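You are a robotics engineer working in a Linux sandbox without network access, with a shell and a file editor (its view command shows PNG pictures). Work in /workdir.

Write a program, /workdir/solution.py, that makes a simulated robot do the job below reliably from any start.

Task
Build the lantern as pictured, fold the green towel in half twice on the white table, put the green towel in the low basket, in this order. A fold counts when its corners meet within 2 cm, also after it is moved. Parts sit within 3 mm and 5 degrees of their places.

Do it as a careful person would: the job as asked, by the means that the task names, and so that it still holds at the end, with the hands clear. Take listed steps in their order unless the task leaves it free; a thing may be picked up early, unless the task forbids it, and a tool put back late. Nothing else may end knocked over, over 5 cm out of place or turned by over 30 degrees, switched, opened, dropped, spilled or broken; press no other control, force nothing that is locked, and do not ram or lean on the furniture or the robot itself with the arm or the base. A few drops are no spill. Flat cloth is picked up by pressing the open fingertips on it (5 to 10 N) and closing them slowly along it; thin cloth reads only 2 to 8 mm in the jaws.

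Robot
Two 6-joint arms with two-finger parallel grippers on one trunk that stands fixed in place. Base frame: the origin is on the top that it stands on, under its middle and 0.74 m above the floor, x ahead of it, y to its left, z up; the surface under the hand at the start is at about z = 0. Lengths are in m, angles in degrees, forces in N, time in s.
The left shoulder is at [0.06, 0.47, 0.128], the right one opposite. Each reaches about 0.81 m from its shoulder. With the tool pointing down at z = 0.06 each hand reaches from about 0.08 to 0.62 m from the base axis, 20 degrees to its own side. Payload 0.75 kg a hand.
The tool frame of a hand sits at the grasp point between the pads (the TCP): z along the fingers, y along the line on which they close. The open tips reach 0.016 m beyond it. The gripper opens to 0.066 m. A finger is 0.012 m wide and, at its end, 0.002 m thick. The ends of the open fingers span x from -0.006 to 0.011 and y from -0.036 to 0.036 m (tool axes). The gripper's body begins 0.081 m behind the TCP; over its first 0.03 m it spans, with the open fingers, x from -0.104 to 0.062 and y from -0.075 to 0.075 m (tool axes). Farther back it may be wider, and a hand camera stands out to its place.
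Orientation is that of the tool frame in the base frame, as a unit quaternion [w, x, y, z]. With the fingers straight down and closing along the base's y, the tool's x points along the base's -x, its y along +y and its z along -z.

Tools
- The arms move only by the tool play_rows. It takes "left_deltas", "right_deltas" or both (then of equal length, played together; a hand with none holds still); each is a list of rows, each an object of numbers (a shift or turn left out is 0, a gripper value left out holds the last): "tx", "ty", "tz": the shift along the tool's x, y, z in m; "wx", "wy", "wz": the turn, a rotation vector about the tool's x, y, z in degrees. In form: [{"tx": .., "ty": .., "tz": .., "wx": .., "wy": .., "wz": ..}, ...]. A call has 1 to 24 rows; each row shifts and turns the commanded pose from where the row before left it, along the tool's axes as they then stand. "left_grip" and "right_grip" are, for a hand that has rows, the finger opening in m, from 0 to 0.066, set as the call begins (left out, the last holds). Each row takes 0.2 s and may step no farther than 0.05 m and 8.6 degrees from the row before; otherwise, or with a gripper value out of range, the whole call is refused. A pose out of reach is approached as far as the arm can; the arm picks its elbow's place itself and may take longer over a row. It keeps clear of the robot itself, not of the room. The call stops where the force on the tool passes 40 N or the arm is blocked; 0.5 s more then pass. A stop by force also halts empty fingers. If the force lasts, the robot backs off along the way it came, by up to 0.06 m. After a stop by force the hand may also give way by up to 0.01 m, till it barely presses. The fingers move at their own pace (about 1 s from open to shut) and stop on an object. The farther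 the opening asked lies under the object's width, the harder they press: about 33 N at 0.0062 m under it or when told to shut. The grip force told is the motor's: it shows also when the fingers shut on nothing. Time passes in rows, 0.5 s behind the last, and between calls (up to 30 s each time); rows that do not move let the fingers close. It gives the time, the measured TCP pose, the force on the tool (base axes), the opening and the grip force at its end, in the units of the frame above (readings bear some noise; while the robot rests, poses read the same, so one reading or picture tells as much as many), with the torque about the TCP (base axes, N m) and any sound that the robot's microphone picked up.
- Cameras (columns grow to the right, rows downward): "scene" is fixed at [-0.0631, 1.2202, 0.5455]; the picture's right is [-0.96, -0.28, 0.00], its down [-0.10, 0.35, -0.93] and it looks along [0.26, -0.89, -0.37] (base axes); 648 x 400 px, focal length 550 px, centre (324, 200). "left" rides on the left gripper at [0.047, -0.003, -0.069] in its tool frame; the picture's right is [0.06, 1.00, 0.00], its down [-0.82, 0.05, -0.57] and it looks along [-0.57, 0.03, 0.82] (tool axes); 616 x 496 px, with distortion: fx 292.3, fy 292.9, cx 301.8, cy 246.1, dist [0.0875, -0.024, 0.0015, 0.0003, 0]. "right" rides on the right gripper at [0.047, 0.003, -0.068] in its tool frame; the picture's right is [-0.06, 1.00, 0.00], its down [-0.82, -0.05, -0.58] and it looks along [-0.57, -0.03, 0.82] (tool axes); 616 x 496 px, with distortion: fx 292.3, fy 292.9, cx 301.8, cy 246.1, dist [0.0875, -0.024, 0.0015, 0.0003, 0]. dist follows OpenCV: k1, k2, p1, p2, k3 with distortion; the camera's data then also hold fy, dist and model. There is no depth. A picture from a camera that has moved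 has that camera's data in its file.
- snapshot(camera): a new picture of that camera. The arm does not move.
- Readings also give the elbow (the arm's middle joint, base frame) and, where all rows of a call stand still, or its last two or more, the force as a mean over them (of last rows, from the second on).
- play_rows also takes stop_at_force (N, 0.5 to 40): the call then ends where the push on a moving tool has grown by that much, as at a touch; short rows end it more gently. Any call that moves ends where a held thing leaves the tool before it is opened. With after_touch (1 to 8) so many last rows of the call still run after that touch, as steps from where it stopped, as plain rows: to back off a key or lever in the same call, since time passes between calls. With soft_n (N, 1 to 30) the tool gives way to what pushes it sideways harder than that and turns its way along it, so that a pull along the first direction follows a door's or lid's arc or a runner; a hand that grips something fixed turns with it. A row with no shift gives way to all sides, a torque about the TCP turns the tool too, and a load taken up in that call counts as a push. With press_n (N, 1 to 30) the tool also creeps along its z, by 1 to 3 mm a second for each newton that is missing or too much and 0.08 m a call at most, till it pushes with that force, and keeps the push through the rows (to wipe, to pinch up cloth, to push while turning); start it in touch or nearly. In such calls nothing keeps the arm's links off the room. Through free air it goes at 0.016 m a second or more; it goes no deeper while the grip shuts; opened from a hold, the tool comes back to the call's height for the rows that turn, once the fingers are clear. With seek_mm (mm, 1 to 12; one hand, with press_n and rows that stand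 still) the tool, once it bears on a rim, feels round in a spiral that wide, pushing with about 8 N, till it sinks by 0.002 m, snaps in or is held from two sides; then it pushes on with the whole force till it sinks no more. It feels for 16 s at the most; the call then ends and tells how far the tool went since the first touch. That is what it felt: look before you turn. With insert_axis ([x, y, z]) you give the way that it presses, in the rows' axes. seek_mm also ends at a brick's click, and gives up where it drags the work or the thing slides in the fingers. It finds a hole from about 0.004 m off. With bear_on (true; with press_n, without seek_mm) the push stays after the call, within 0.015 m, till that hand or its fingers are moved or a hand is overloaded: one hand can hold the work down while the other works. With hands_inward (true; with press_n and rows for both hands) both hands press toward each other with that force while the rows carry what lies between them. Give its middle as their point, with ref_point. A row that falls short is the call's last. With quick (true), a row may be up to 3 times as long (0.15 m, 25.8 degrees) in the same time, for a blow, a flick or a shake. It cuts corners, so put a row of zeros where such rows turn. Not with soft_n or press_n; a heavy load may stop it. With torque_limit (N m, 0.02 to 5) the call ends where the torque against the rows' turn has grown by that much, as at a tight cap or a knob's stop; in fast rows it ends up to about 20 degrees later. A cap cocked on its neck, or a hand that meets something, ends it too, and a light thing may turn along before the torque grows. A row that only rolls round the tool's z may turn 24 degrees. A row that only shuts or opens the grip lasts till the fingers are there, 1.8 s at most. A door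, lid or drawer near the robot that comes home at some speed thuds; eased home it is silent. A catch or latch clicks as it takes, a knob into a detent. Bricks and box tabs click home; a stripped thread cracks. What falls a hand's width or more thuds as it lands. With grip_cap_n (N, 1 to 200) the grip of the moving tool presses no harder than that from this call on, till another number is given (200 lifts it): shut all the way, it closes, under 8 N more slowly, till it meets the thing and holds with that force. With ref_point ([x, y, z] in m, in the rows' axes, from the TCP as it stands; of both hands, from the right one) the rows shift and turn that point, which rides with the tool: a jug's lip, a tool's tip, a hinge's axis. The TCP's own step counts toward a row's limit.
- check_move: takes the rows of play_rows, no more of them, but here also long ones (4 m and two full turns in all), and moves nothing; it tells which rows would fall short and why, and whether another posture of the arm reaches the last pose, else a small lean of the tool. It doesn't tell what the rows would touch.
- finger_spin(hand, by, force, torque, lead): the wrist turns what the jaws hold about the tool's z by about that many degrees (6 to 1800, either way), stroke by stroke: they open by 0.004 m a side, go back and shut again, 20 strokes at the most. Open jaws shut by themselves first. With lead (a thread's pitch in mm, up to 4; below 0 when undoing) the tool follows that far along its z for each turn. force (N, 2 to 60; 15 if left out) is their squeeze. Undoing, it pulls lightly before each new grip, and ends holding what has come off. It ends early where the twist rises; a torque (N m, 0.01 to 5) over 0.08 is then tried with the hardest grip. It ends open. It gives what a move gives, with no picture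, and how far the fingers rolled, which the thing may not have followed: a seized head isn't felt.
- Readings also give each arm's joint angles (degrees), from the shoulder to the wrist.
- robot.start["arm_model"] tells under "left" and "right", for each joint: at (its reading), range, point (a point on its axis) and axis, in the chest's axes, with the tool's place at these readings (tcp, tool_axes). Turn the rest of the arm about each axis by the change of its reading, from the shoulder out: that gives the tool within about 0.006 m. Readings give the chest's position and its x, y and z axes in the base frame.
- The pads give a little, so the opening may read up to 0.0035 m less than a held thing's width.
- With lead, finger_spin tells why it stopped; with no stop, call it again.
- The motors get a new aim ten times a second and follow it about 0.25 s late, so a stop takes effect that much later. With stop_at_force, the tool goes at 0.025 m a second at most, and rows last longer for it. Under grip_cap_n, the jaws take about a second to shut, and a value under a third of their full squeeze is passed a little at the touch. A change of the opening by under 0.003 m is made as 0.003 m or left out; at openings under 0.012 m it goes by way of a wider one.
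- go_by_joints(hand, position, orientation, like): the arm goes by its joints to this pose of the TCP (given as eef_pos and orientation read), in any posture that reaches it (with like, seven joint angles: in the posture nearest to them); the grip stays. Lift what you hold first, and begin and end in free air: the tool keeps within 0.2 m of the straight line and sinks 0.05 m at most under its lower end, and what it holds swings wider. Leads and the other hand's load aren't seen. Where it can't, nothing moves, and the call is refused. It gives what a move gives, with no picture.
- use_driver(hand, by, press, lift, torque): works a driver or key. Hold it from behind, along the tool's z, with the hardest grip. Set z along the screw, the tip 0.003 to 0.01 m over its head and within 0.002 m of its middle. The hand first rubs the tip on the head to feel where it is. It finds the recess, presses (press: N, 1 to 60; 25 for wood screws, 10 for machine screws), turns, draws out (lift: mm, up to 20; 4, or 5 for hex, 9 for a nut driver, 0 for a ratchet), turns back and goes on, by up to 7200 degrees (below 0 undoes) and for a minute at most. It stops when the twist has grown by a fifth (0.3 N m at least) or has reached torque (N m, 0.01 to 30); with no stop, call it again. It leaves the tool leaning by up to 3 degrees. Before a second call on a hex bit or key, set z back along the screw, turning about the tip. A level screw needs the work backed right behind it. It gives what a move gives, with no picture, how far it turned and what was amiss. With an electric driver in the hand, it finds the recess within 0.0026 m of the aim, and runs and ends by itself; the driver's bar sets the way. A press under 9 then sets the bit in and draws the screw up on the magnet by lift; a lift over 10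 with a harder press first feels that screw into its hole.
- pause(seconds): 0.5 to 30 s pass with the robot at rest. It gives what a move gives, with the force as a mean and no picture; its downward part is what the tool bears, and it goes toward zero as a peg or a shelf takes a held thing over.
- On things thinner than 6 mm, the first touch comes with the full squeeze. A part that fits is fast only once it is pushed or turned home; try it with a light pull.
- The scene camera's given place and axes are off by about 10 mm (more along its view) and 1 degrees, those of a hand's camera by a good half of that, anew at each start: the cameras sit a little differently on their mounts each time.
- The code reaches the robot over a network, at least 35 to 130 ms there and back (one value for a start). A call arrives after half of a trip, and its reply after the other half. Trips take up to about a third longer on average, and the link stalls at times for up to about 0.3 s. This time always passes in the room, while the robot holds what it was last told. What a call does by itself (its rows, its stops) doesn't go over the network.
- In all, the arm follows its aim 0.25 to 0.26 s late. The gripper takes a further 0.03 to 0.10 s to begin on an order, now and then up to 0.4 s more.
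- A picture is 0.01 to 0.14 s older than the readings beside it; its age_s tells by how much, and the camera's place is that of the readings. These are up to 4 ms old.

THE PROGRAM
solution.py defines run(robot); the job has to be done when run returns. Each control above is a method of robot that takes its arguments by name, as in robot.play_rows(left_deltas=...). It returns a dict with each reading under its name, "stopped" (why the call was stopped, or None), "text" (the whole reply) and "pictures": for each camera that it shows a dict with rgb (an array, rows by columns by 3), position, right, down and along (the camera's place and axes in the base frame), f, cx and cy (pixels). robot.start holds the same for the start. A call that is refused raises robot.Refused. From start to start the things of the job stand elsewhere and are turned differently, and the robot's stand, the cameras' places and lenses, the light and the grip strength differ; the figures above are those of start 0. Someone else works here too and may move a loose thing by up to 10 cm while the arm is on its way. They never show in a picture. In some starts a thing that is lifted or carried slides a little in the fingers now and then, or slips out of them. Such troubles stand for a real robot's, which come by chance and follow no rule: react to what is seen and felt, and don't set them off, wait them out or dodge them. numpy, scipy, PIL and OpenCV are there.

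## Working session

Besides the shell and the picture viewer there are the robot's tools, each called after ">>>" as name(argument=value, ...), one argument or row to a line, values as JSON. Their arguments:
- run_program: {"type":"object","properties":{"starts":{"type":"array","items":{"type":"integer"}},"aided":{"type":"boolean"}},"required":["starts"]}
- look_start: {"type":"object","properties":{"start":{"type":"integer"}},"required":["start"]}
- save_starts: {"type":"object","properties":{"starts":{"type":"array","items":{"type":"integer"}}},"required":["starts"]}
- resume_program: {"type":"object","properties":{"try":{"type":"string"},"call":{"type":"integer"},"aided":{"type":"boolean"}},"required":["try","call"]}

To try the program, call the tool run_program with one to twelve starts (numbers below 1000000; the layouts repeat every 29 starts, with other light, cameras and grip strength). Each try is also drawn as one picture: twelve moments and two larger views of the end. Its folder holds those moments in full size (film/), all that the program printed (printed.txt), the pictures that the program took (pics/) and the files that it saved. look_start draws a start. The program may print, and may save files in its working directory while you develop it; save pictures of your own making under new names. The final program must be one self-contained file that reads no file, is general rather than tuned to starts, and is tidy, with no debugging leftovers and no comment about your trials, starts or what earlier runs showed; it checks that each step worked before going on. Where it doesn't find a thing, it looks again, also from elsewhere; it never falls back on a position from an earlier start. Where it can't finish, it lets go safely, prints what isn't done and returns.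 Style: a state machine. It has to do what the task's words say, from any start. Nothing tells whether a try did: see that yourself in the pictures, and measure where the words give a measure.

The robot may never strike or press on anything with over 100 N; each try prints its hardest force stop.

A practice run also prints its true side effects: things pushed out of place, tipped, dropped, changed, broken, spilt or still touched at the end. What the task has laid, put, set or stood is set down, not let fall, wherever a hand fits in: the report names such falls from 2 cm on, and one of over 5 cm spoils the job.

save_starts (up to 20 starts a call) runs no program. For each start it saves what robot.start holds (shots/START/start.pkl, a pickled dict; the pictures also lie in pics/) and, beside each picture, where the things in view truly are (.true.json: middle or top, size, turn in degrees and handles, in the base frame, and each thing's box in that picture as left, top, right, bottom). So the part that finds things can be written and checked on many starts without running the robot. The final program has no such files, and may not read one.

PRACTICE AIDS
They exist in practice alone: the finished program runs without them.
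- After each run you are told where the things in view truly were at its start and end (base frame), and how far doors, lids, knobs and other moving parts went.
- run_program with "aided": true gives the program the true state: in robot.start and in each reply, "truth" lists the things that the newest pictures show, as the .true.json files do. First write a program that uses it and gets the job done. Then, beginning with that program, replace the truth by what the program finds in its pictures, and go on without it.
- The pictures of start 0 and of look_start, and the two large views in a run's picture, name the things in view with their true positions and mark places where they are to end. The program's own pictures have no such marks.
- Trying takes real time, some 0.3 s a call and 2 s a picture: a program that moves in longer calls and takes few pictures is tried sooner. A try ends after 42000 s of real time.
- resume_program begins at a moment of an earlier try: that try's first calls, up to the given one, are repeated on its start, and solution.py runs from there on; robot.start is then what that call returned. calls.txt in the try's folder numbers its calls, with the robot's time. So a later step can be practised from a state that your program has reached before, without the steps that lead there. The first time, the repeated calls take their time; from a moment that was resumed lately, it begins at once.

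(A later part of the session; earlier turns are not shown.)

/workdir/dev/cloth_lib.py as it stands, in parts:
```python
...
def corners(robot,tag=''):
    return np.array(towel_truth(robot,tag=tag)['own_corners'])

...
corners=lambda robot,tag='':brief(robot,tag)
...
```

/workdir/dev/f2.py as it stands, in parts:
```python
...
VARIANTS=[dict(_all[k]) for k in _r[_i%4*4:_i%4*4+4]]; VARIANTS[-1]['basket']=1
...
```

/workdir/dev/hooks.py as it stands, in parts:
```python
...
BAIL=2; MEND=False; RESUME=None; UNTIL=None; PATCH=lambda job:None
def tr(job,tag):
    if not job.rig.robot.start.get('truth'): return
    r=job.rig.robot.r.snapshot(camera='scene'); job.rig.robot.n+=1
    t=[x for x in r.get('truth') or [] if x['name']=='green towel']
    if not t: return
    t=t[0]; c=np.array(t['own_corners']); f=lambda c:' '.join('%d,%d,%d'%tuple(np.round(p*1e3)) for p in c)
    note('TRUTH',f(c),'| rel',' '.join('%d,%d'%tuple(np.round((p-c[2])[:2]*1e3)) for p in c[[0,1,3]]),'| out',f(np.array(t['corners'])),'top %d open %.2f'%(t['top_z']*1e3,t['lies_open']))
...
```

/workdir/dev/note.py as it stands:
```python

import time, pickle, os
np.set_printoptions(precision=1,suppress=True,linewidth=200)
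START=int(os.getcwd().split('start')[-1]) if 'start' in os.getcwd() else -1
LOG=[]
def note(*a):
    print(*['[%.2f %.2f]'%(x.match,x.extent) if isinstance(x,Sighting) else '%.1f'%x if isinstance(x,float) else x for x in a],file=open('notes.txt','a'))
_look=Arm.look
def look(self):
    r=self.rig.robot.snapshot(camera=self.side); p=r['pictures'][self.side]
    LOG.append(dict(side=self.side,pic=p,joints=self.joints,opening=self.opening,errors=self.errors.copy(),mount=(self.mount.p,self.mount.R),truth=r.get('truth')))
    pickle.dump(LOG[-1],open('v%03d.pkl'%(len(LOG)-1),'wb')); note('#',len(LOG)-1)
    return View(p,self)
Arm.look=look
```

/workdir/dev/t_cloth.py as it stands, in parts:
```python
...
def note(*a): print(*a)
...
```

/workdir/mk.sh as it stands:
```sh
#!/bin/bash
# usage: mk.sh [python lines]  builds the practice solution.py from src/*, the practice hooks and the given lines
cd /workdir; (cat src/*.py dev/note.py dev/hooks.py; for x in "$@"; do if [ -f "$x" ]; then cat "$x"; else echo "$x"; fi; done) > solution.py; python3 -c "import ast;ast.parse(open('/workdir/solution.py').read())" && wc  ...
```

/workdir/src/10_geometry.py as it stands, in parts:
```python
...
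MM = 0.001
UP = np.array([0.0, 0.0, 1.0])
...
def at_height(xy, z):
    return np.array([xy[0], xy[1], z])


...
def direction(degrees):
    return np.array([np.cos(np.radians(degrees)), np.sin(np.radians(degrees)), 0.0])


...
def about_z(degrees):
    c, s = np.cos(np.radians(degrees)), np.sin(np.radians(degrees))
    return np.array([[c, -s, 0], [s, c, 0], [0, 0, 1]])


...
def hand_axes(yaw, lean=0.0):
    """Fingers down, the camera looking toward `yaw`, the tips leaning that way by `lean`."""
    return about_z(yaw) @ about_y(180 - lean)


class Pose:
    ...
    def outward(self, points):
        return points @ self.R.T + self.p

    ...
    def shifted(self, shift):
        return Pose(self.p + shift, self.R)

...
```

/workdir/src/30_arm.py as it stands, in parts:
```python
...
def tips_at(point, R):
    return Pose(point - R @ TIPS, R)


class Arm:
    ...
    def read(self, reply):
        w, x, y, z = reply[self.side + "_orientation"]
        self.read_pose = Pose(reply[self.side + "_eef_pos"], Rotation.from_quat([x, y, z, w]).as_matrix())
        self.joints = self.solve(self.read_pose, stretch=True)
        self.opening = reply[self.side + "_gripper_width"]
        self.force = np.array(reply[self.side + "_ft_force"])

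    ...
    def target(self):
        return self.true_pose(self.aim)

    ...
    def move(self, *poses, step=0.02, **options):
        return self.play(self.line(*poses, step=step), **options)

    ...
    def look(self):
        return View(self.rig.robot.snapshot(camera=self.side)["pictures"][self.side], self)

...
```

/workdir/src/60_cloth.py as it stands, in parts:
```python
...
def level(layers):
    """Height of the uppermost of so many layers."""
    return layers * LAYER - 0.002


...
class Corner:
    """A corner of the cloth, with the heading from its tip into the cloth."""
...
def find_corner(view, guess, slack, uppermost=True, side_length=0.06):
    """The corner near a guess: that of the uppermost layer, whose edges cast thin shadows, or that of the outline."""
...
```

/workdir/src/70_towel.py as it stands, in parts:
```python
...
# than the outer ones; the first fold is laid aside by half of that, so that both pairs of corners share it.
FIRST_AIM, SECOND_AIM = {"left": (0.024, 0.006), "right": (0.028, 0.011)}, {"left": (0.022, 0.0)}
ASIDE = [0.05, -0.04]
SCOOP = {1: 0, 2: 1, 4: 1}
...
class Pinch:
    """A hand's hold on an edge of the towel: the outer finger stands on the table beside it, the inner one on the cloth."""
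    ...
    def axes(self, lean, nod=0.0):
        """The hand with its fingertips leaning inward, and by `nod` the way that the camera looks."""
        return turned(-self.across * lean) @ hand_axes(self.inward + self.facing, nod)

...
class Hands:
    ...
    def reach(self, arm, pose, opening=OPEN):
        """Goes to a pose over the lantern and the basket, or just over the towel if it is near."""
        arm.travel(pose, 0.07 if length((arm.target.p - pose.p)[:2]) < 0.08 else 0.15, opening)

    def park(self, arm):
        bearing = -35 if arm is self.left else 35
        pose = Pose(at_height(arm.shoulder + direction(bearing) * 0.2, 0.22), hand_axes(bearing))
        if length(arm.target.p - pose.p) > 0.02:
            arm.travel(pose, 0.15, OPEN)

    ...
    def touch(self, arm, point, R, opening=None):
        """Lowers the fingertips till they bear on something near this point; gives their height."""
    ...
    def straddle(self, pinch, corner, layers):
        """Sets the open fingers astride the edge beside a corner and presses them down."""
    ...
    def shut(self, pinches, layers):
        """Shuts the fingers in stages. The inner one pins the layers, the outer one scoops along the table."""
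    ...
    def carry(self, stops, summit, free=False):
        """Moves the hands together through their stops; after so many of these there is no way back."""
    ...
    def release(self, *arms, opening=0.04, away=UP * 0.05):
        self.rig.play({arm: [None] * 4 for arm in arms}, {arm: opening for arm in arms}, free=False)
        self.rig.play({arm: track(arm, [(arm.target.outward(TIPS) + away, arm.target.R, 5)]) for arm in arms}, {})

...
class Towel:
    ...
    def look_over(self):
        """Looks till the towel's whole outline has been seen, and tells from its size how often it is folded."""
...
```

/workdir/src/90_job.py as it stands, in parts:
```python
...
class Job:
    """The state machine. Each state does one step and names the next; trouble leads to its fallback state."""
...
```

```bash
cd /workdir; sed -i 's/{"left": (0.024, 0.006), "right": (0.028, 0.011)}, {"left": (0.022, 0.0)}/{"left": (0.021, 0.005), "right": (0.028, 0.008)}, {"left": (0.010, -0.003)}/' src/70_towel.py
cat > dev/cyc.py <<'E'

# repeated carries on the table, then into the basket, with variants of the pinch and the release
TH=[3.5]
def rise_angle(layers,opening): return min(40,np.degrees(np.arcsin(min(1,layers*(TH[0] if layers==4 else 3.5)*MM/opening))))
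def square(job,push=14,**k):
    T=job.towel; H=T.hands; arm=T.right; T.look_over(); S=T.spread; H.park(T.left); c=S.corners[job.far]; al=direction(S.turn+90); ac=direction(S.turn)*(-1 if job.far else 1)
    R=hand_axes(S.turn+90,-12); H.reach(arm,tips_at(at_height(c.tip,0.08)-al*0.03,R))
    c=find_corner(arm.look(),Corner(at_height(c.tip,level(2)),c.inward),0.035,uppermost=False)
    R=hand_axes(S.turn+90,21); p=at_height(c.tip,0)+ac*0.024-al*0.02
    h=H.touch(arm,p,R,0.026)+0.001
    arm.move(tips_at(at_height(p,h),R),tips_at(at_height(p,h)+al*(0.02-0.0045+push*MM),R),step=0.004,free=False); note('shut',0.0); tr(job,'')
    arm.move(tips_at(at_height(p,h+0.002),R),step=0.006,free=False); tr(job,''); arm.move(arm.target.shifted(UP*0.06)); tr(job,'')
def cyc(job,o=66,a=40,l=12,z=24,scoop=1,D=0,flip=1,th=4.5,push=0,basket=False):
    job.far=getattr(job,'far',0); TH[0]=th
    if push: return square(job,push)
    T=job.towel; H=T.hands; arm=T.right
    T.look_over(); S=T.spread; H.park(T.left); job.y0=getattr(job,'y0',S.corners[0].tip[1]+0.125)
    p=Pinch(arm,S.turn+90,-90,(a if job.far else -a)*MM,o*MM); SCOOP[4]=scoop
    H.straddle(p,S.corners[job.far],4); H.shut([p],4)
    tr(job,'')
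    H.carry({arm:[(at_height(arm.tips,h)+p.along*i,p.axes(le,p.nod),rows) for i,h,le,rows in ((0.025,0.065,30 if scoop else 12,5),(0.075,0.22,12,8),(0.075,0.33,12,4))]},3,free=True)
    job.far^=flip; turn=H.basket.turn if basket else 90
    F=H.basket.frame if basket else Pose(np.array([0.272,job.y0,-0.004]),about_z(90)); q=Pinch(arm,turn,90 if flip else -90,0,0); c=(S.depth/2-abs(p.aside))*(-1 if job.far else 1)
    if basket: H.carry({arm:[(F.outward(np.array([0,0.13,0.33])),q.axes(12),16)]},0,free=True)
    elif flip: H.carry({arm:[(F.outward(np.array([0,0,0.33])),hand_axes(90,12),9),(F.outward(np.array([0.02,0,0.33])),q.axes(12),9)]},0,free=True)
    d=D*MM
    H.carry({arm:[(F.outward(np.array([x,c*sh,h])),q.axes(le),rows) for x,sh,h,rows,le in (
        (0.04+d,0.25,0.33,6,12),(0.13+d,0.25,0.235,7,12),(0.09+d,0.3,0.195,4,12),(0.01+d,0.5,0.115,6,12),(-0.08+d,0.75,0.04,6,l),(-0.095+d,0.75,z*MM,3,l),(-0.095,0.75,z*MM,1+D//10,l))]},0)
    tr(job,'')
    if flip: H.release(arm,opening=0.04,away=-q.along*0.03+UP*0.05)
    else: H.release(arm,opening=0.05,away=UP*0.1)
    tr(job,'')
def cycles(job):
    tr(job,'')
    for v in VARIANTS:
        note('== cyc',str(v).replace(' ',''),'call',job.rig.robot.n,'real 0')
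        try: cyc(job,**v)
        except Trouble as t: note('TROUBLE',t); break
def _pick(job): cycles(job); job.in_basket=True; return 'finish'
Job.pick_up_towel=_pick
E
cat > dev/cy.py <<'E'
import sys,glob,numpy as np
# per carry: offsets of the layers against the lowest at pick-up (toward the crease, longer), their change, the grip and the corners' heights in it
def rel(t,order,basket=False):
    c,m=t; c=c[order]; d=(c[1:]-c[0])[:,:2]; s=np.sign(m-c[:,:2].mean(0))
    return np.c_[d[:,1]*s[1],-d[:,0]] if basket else d*[s[0],-1]
def load(runs):
    for d in sorted(sum([glob.glob('/workdir/runs/%s*'%a) for a in runs],[])):
        T=[]; on=False; v=None; order=[0,1,2,3]
        for l in open(d+'/notes.txt'):
            w=l.split()
            if l.startswith('== pick_up_towel'): on=True
            if not on: continue
            if l.startswith('== cyc'): v=eval(w[2])
            if l.startswith('shut'): sh=float(w[1])
            if l.startswith('TROUBLE'): print('  ',d[-3:],l.strip()[:80])
            if l.startswith('== finish'): break
            if l.startswith('TRUTH'):
                P=lambda w:np.array([list(map(int,p.split(','))) for p in w]); k=w.index('out')
                T.append((P(w[1:5]),P(w[k+1:w.index('top')])[:,:2].mean(0)))
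                if len(T)%3==1 and len(T)>1:
                    yield dict(run=d[-3:],n=len(T)//3,v=v,before=rel(T[-4],order),after=rel(T[-1],order,v.get('basket')),w=sh,z=T[-3][0][order,2],z1=T[-1][0][order,2],mid=rel(T[-3],order))
                    if v.get('flip',1) and not v.get('push'): order=order[::-1]
if __name__=='__main__':
    f=lambda c:' '.join('%d,%d'%tuple(x) for x in c)
    for r in load(sys.argv[1:]): print(r['run'],f(r['before']),'D',f(r['after']-r['before']),'w%.0f z'%r['w'],*r['z'],'|',*r['z1'],'|',*[k[0]+str(int(x)) for k,x in r['v'].items()],'mid '+f(r['mid']) if r['v'].get('push') else '')
E
./mk.sh dev/cyc.py "RESUME=('078_start130',378)" "VARIANTS=[dict(push=12),dict(a=40),dict(a=40),dict(push=16),dict(a=30,l=30),dict(a=40,basket=1)]"
```

```text
2166 solution.py
```

>>> resume_program(
  try="078_start130",
  call=378,
  aided=true,
)

```text
start 130: the program ran to its end; ended at 891 s after 152 calls; force stops 0; side effects: none; picture: runs/091_start130/film.png
truly, at the start (base frame, m): lantern foot middle [0.416, 0.208, 0.015], turned -89.0 degrees; lantern cup middle [0.208, 0.188, 0.007], turned -88.0 degrees; lantern tealight middle [0.214, 0.041, 0.009], turned 145.0 degrees; lantern glass middle [0.154, 0.304, 0.035], turned 5.0 degrees; lantern band middle [0.316, 0.342, 0.008], turned 150.0 degrees; lantern crown middle [0.524, 0.315, 0.013], turned 101.0 degrees; green towel middle [0.388, -0.112, 0.004], its own corners [[0.251, -0.344, 0.003], [0.394, -0.221, 0.008], [0.509, 0.128, 0.003], [0.42, -0.054, 0.008]], 81% lying open; white table top [0.35, -0.1, 0.0], turned -90.0 degrees; leaflet middle [0.654, -0.117, 0.133], turned -86.0 degrees; low basket middle [0.405, -0.469, 0.034], turned -91.0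 degrees; laundry powder box middle [0.7, 0.25, 0.118], turned -90.0 degrees
truly, at the end (base frame, m): lantern foot middle [0.404, 0.434, 0.015], turned -57.0 degrees; lantern glass middle [0.404, 0.435, 0.059], turned 61.0 degrees; lantern band middle [0.405, 0.435, 0.032], turned 172.0 degrees; lantern crown middle [0.405, 0.435, 0.1], turned -137.0 degrees; green towel middle [0.386, -0.475, 0.023], its own corners [[0.401, -0.379, 0.007], [0.254, -0.448, 0.007], [0.252, -0.439, 0.011], [0.274, -0.416, 0.017]], 25% lying open; white table top [0.35, -0.1, 0.0], turned -90.0 degrees; low basket top [0.405, -0.469, 0.004], turned -91.0 degrees; low basket middle [0.405, -0.469, 0.034], turned -91.0 degrees; parts bin middle [0.395, -0.66, 0.063], turned -90.0 degrees; lid middle [0.7, -0.45, 0.249], turned -90.0 degrees; parts bin middle [0.65, 0.46, 0.063], turned -90.0 degrees; washing machine start button middle [0.213, 0.745, 0.021], slid to -0.0 (shut 0.0, open 0.002); fabric softener middle [0.7, -0.45, 0.132], turned -90.0 degrees
truly, parts that move: washing machine start button slides from 0 (shut) to 2 (open) mm: -0 at the start, -0 to -0 on the way, -0 at the end
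Done.
```

```bash
cd /workdir; python3 dev/cy.py 091
```

```text
130 5,8 5,7 9,-1 D 2,1 1,1 0,3 w0 z 4 5 15 41 | 3 4 11 24 | p12 mid 5,4 5,3 10,2
130 7,9 6,8 9,2 D 3,10 -10,27 -20,35 w11 z 9 13 27 61 | 23 23 9 3 | a40 
130 7,-2 21,-18 11,-37 D 8,17 6,29 11,38 w11 z 3 22 47 34 | 17 8 4 3 | a40 
130 5,10 -7,14 -22,-1 D -2,-2 -1,-2 0,-1 w0 z 3 3 8 30 | 3 5 10 19 | p16 mid 4,6 -8,4 -22,3
130 3,8 -8,12 -22,-2 D -4,30 2,37 13,62 w11 z 11 19 28 51 | 42 49 45 7 | a30 l30 
130 3,-11 8,-22 9,-60 D 20,33 24,42 -46,-67 w12 z 18 46 53 27 | 17 11 7 7 | a40 b1 
```

```bash
cd /workdir; python3 - <<'E'
s=open('dev/cyc.py').read()
s=s.replace("flip=1,th","flip=0,th")
a=s.index("def square"); b=s.index("def cyc(")
s=s[:a]+s[b:]
s=s.replace("    if push: return square(job,push)\n","").replace("push=0,","")
s=s.replace("(-0.08+d,0.75,0.04,6,l),(-0.095+d,0.75,z*MM,3,l),(-0.095,0.75,z*MM,1+D//10,l))","(-0.06+d,0.75,max(0.055,z*MM),5,l),(-0.095+d,0.75,z*MM,3,l),(-0.095,0.75,z*MM,1+D//10,l))")
s=s.replace("        except Trouble as t: note('TROUBLE',t); break","""        except Trouble as t: note('TROUBLE',t); break
        if np.ptp(LAST[0][:,:2],axis=0).max()>0.06: break""")
open('dev/cyc.py','w').write(s)
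s=open('dev/hooks.py').read()
s=s.replace("t=t[0]; c=np.array(t['own_corners']);","t=t[0]; c=np.array(t['own_corners']); LAST[:]=[c];").replace("BAIL=2;","LAST=[]; BAIL=2;")
open('dev/hooks.py','w').write(s)
s=open('dev/cy.py').read().replace("v.get('flip',1)","v.get('flip',0)")
open('dev/cy.py','w').write(s)
E
./mk.sh dev/cyc.py "RESUME=('078_start130',378)" "VARIANTS=[dict(z=42,l=35,D=40)]*7"
```

```text
2158 solution.py
```

>>> resume_program(
  try="078_start130",
  call=378,
  aided=true,
)

```text
start 130: the program ran to its end; ended at 938 s after 185 calls; force stops 0; side effects: none; picture: runs/092_start130/film.png
truly, at the start (base frame, m): lantern foot middle [0.416, 0.208, 0.015], turned -89.0 degrees; lantern cup middle [0.208, 0.188, 0.007], turned -88.0 degrees; lantern tealight middle [0.214, 0.041, 0.009], turned 145.0 degrees; lantern glass middle [0.154, 0.304, 0.035], turned 5.0 degrees; lantern band middle [0.316, 0.342, 0.008], turned 150.0 degrees; lantern crown middle [0.524, 0.315, 0.013], turned 101.0 degrees; green towel middle [0.388, -0.112, 0.004], its own corners [[0.251, -0.344, 0.003], [0.394, -0.221, 0.008], [0.509, 0.128, 0.003], [0.42, -0.054, 0.008]], 81% lying open; white table top [0.35, -0.1, 0.0], turned -90.0 degrees; leaflet middle [0.654, -0.117, 0.133], turned -86.0 degrees; low basket middle [0.405, -0.469, 0.034], turned -91.0 degrees; laundry powder box middle [0.7, 0.25, 0.118], turned -90.0 degrees
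truly, at the end (base frame, m): lantern foot middle [0.404, 0.434, 0.015], turned -57.0 degrees; lantern glass middle [0.404, 0.435, 0.059], turned 61.0 degrees; lantern band middle [0.405, 0.435, 0.032], turned 172.0 degrees; lantern crown middle [0.405, 0.435, 0.1], turned -137.0 degrees; green towel middle [0.267, -0.077, 0.012], its own corners [[0.197, -0.186, 0.003], [0.236, -0.203, 0.003], [0.234, -0.202, 0.011], [0.229, -0.201, 0.021]], 29% lying open; white table top [0.35, -0.1, 0.0], turned -90.0 degrees; low basket top [0.405, -0.469, 0.004], turned -91.0 degrees; low basket middle [0.405, -0.469, 0.034], turned -91.0 degrees; parts bin middle [0.395, -0.66, 0.063], turned -90.0 degrees; lid middle [0.7, -0.45, 0.249], turned -90.0 degrees; parts bin middle [0.65, 0.46, 0.063], turned -90.0 degrees; washing machine start button middle [0.213, 0.745, 0.021], slid to -0.0 (shut 0.0, open 0.002); fabric softener middle [0.7, -0.45, 0.132], turned -90.0 degrees
truly, parts that move: washing machine start button slides from 0 (shut) to 2 (open) mm: -0 at the start, -0 to -0 on the way, -0 at the end
Done.
```

```bash
cd /workdir; python3 dev/cy.py 092; grep -h "^stage" runs/092*/notes.txt | tr '\n' ' ' | sed 's/stage//g'
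```

```text
130 5,8 5,7 9,-1 D -8,9 -9,10 -16,11 w10 z 12 18 24 57 | 3 3 9 23 | z42 l35 D40 
130 -3,17 -4,17 -7,10 D -10,-3 -14,-6 -16,-7 w12 z 23 13 22 57 | 3 3 11 21 | z42 l35 D40 
130 -13,14 -18,11 -23,3 D -1,2 1,3 -2,2 w12 z 7 16 27 60 | 3 3 9 19 | z42 l35 D40 
130 -14,16 -17,14 -25,5 D 3,-1 -1,-1 -2,0 w11 z 7 14 23 52 | 3 3 12 21 | z42 l35 D40 
130 -11,15 -18,13 -27,5 D 16,-2 12,0 16,3 w10 z 15 16 24 55 | 3 5 12 23 | z42 l35 D40 
130 5,13 -6,13 -11,8 D 18,1 21,0 21,4 w10 z 20 20 27 63 | 3 4 11 21 | z42 l35 D40 
130 23,14 15,13 10,12 D 16,3 22,3 22,3 w10 z 32 20 27 62 | 3 3 11 21 | z42 l35 D40 
 51:F2:h2.8  37:F1:h3.5  22:F4:h1.3  10:F-1:h4.0  51:F1:h3.0  35:F11:h2.8  22:F6:h2.0  12:F1:h5.5  51:F4:h2.6  37:F0:h3.5  20:F6:h2.7  12:F2:h6.0  51:F3:h2.5  37:F16:h2.9  21:F5:h2.1  11:F1:h6.1  51:F0:h2.8  37:F13:h3.4  22:F3:h0.6  10:F0:h4.4  51:F-1:h2.8  35:F19:h2.8  23:F3:h1.8  10:F-1:h3.7  51:F-1:h2.3  36:F10:h3.1  21:F3:h1.1  10:F-1:h3.6 
```

```bash
cd /workdir; grep -h "^TRUTH\|^pinch" runs/092*/notes.txt | sed 's/| rel.*| out/|/; s/TRUTH//; s/  */ /g' | awk '/^pinch/{print "pinch",$4,$8,$10; n=0; next} {n++; if(n==3) print; else print $1,$2,$3,$4}' | cut -c1-125
```

```text
199,-161,3 204,-169,5 204,-168,13 208,-160,22
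pinch -0.9 61.9 -38.9
219,-139,12 210,-131,18 213,-143,24 219,-141,57
224,-163,31 223,-163,37 225,-167,45 228,-166,82
 232,-186,3 229,-203,3 228,-203,9 225,-196,23 | 196,29,15 228,-203,9 365,-181,24 341,29,23 top 37 open 0.26
pinch 4.5 61.1 -39.9
240,-153,23 234,-165,13 236,-173,22 219,-171,57
224,-151,43 216,-164,34 219,-172,48 201,-161,81
 222,-188,3 209,-202,3 204,-199,11 199,-191,21 | 204,-199,11 335,-204,8 357,7,22 216,34,12 top 37 open 0.26
pinch 2.1 62.0 -39.5
235,-147,7 218,-162,16 211,-168,27 203,-165,60
248,-160,21 229,-164,34 220,-171,47 209,-164,81
 237,-190,3 223,-206,3 220,-204,9 212,-195,19 | 207,30,8 220,-204,9 352,-194,11 350,17,5 top 38 open 0.27
pinch 0.8 61.5 -40.6
245,-153,7 229,-169,14 225,-175,23 213,-175,52
261,-150,3 221,-158,33 220,-171,46 206,-166,76
 239,-194,3 228,-209,3 221,-207,12 212,-199,21 | 195,25,9 221,-207,12 358,-191,27 338,25,7 top 38 open 0.27
pinch -0.5 61.4 -39.8
244,-156,15 234,-169,16 229,-183,24 216,-178,55
242,-148,39 230,-155,39 225,-172,46 211,-163,81
 226,-186,3 231,-199,5 220,-199,12 215,-194,23 | 192,30,16 220,-199,12 355,-182,24 334,36,6 top 38 open 0.26
pinch 0.8 60.8 -39.2
234,-157,20 238,-160,20 226,-169,27 219,-170,63
227,-157,43 232,-164,41 222,-171,49 213,-170,85
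 203,-186,3 226,-200,4 218,-199,11 213,-198,21 | 185,27,20 213,-198,21 357,-184,14 328,34,5 top 37 open 0.28
pinch -1.5 61.5 -39.1
211,-160,32 229,-156,20 223,-166,27 224,-176,62
215,-162,47 234,-153,44 227,-162,51 228,-171,87
 197,-186,3 236,-203,3 234,-202,11 229,-201,21 | 179,23,21 197,-186,3 368,-171,11 322,41,24 top 38 open 0.29
197,-186,3 236,-203,3 234,-202,11 229,-201,21
```

```bash
cd /workdir && ls && wc -l src/*.py && cat mk.sh && cat dev/cyc.py
```

```text
dev
mk.sh
out
pics
runs
shots
solution.py
src
start0
   105 src/10_geometry.py
   159 src/20_camera.py
   249 src/30_arm.py
   284 src/40_parts.py
   452 src/50_lantern.py
   182 src/60_cloth.py
   461 src/70_towel.py
   168 src/90_job.py
  2060 total
#!/bin/bash
# usage: mk.sh [python lines]  builds the practice solution.py from src/*, the practice hooks and the given lines
cd /workdir; (cat src/*.py dev/note.py dev/hooks.py; for x in "$@"; do if [ -f "$x" ]; then cat "$x"; else echo "$x"; fi; done) > solution.py; python3 -c "import ast;ast.parse(open('/workdir/solution.py').read())" && wc -l solution.py

# repeated carries on the table, then into the basket, with variants of the pinch and the release
TH=[3.5]
def rise_angle(layers,opening): return min(40,np.degrees(np.arcsin(min(1,layers*(TH[0] if layers==4 else 3.5)*MM/opening))))
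def cyc(job,o=66,a=40,l=12,z=24,scoop=1,D=0,flip=0,th=4.5,basket=False):
    job.far=getattr(job,'far',0); TH[0]=th
    T=job.towel; H=T.hands; arm=T.right
    T.look_over(); S=T.spread; H.park(T.left); job.y0=getattr(job,'y0',S.corners[0].tip[1]+0.125)
    p=Pinch(arm,S.turn+90,-90,(a if job.far else -a)*MM,o*MM); SCOOP[4]=scoop
    H.straddle(p,S.corners[job.far],4); H.shut([p],4)
    tr(job,'')
    H.carry({arm:[(at_height(arm.tips,h)+p.along*i,p.axes(le,p.nod),rows) for i,h,le,rows in ((0.025,0.065,30 if scoop else 12,5),(0.075,0.22,12,8),(0.075,0.33,12,4))]},3,free=True)
    job.far^=flip; turn=H.basket.turn if basket else 90
    F=H.basket.frame if basket else Pose(np.array([0.272,job.y0,-0.004]),about_z(90)); q=Pinch(arm,turn,90 if flip else -90,0,0); c=(S.depth/2-abs(p.aside))*(-1 if job.far else 1)
    if basket: H.carry({arm:[(F.outward(np.array([0,0.13,0.33])),q.axes(12),16)]},0,free=True)
    elif flip: H.carry({arm:[(F.outward(np.array([0,0,0.33])),hand_axes(90,12),9),(F.outward(np.array([0.02,0,0.33])),q.axes(12),9)]},0,free=True)
    d=D*MM
    H.carry({arm:[(F.outward(np.array([x,c*sh,h])),q.axes(le),rows) for x,sh,h,rows,le in (
        (0.04+d,0.25,0.33,6,12),(0.13+d,0.25,0.235,7,12),(0.09+d,0.3,0.195,4,12),(0.01+d,0.5,0.115,6,12),(-0.06+d,0.75,max(0.055,z*MM),5,l),(-0.095+d,0.75,z*MM,3,l),(-0.095,0.75,z*MM,1+D//10,l))]},0)
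    tr(job,'')
    if flip: H.release(arm,opening=0.04,away=-q.along*0.03+UP*0.05)
    else: H.release(arm,opening=0.05,away=UP*0.1)
    tr(job,'')
def cycles(job):
    tr(job,'')
    for v in VARIANTS:
        note('== cyc',str(v).replace(' ',''),'call',job.rig.robot.n,'real 0')
        try: cyc(job,**v)
        except Trouble as t: note('TROUBLE',t); break
        if np.ptp(LAST[0][:,:2],axis=0).max()>0.06: break
def _pick(job): cycles(job); job.in_basket=True; return 'finish'
Job.pick_up_towel=_pick
```

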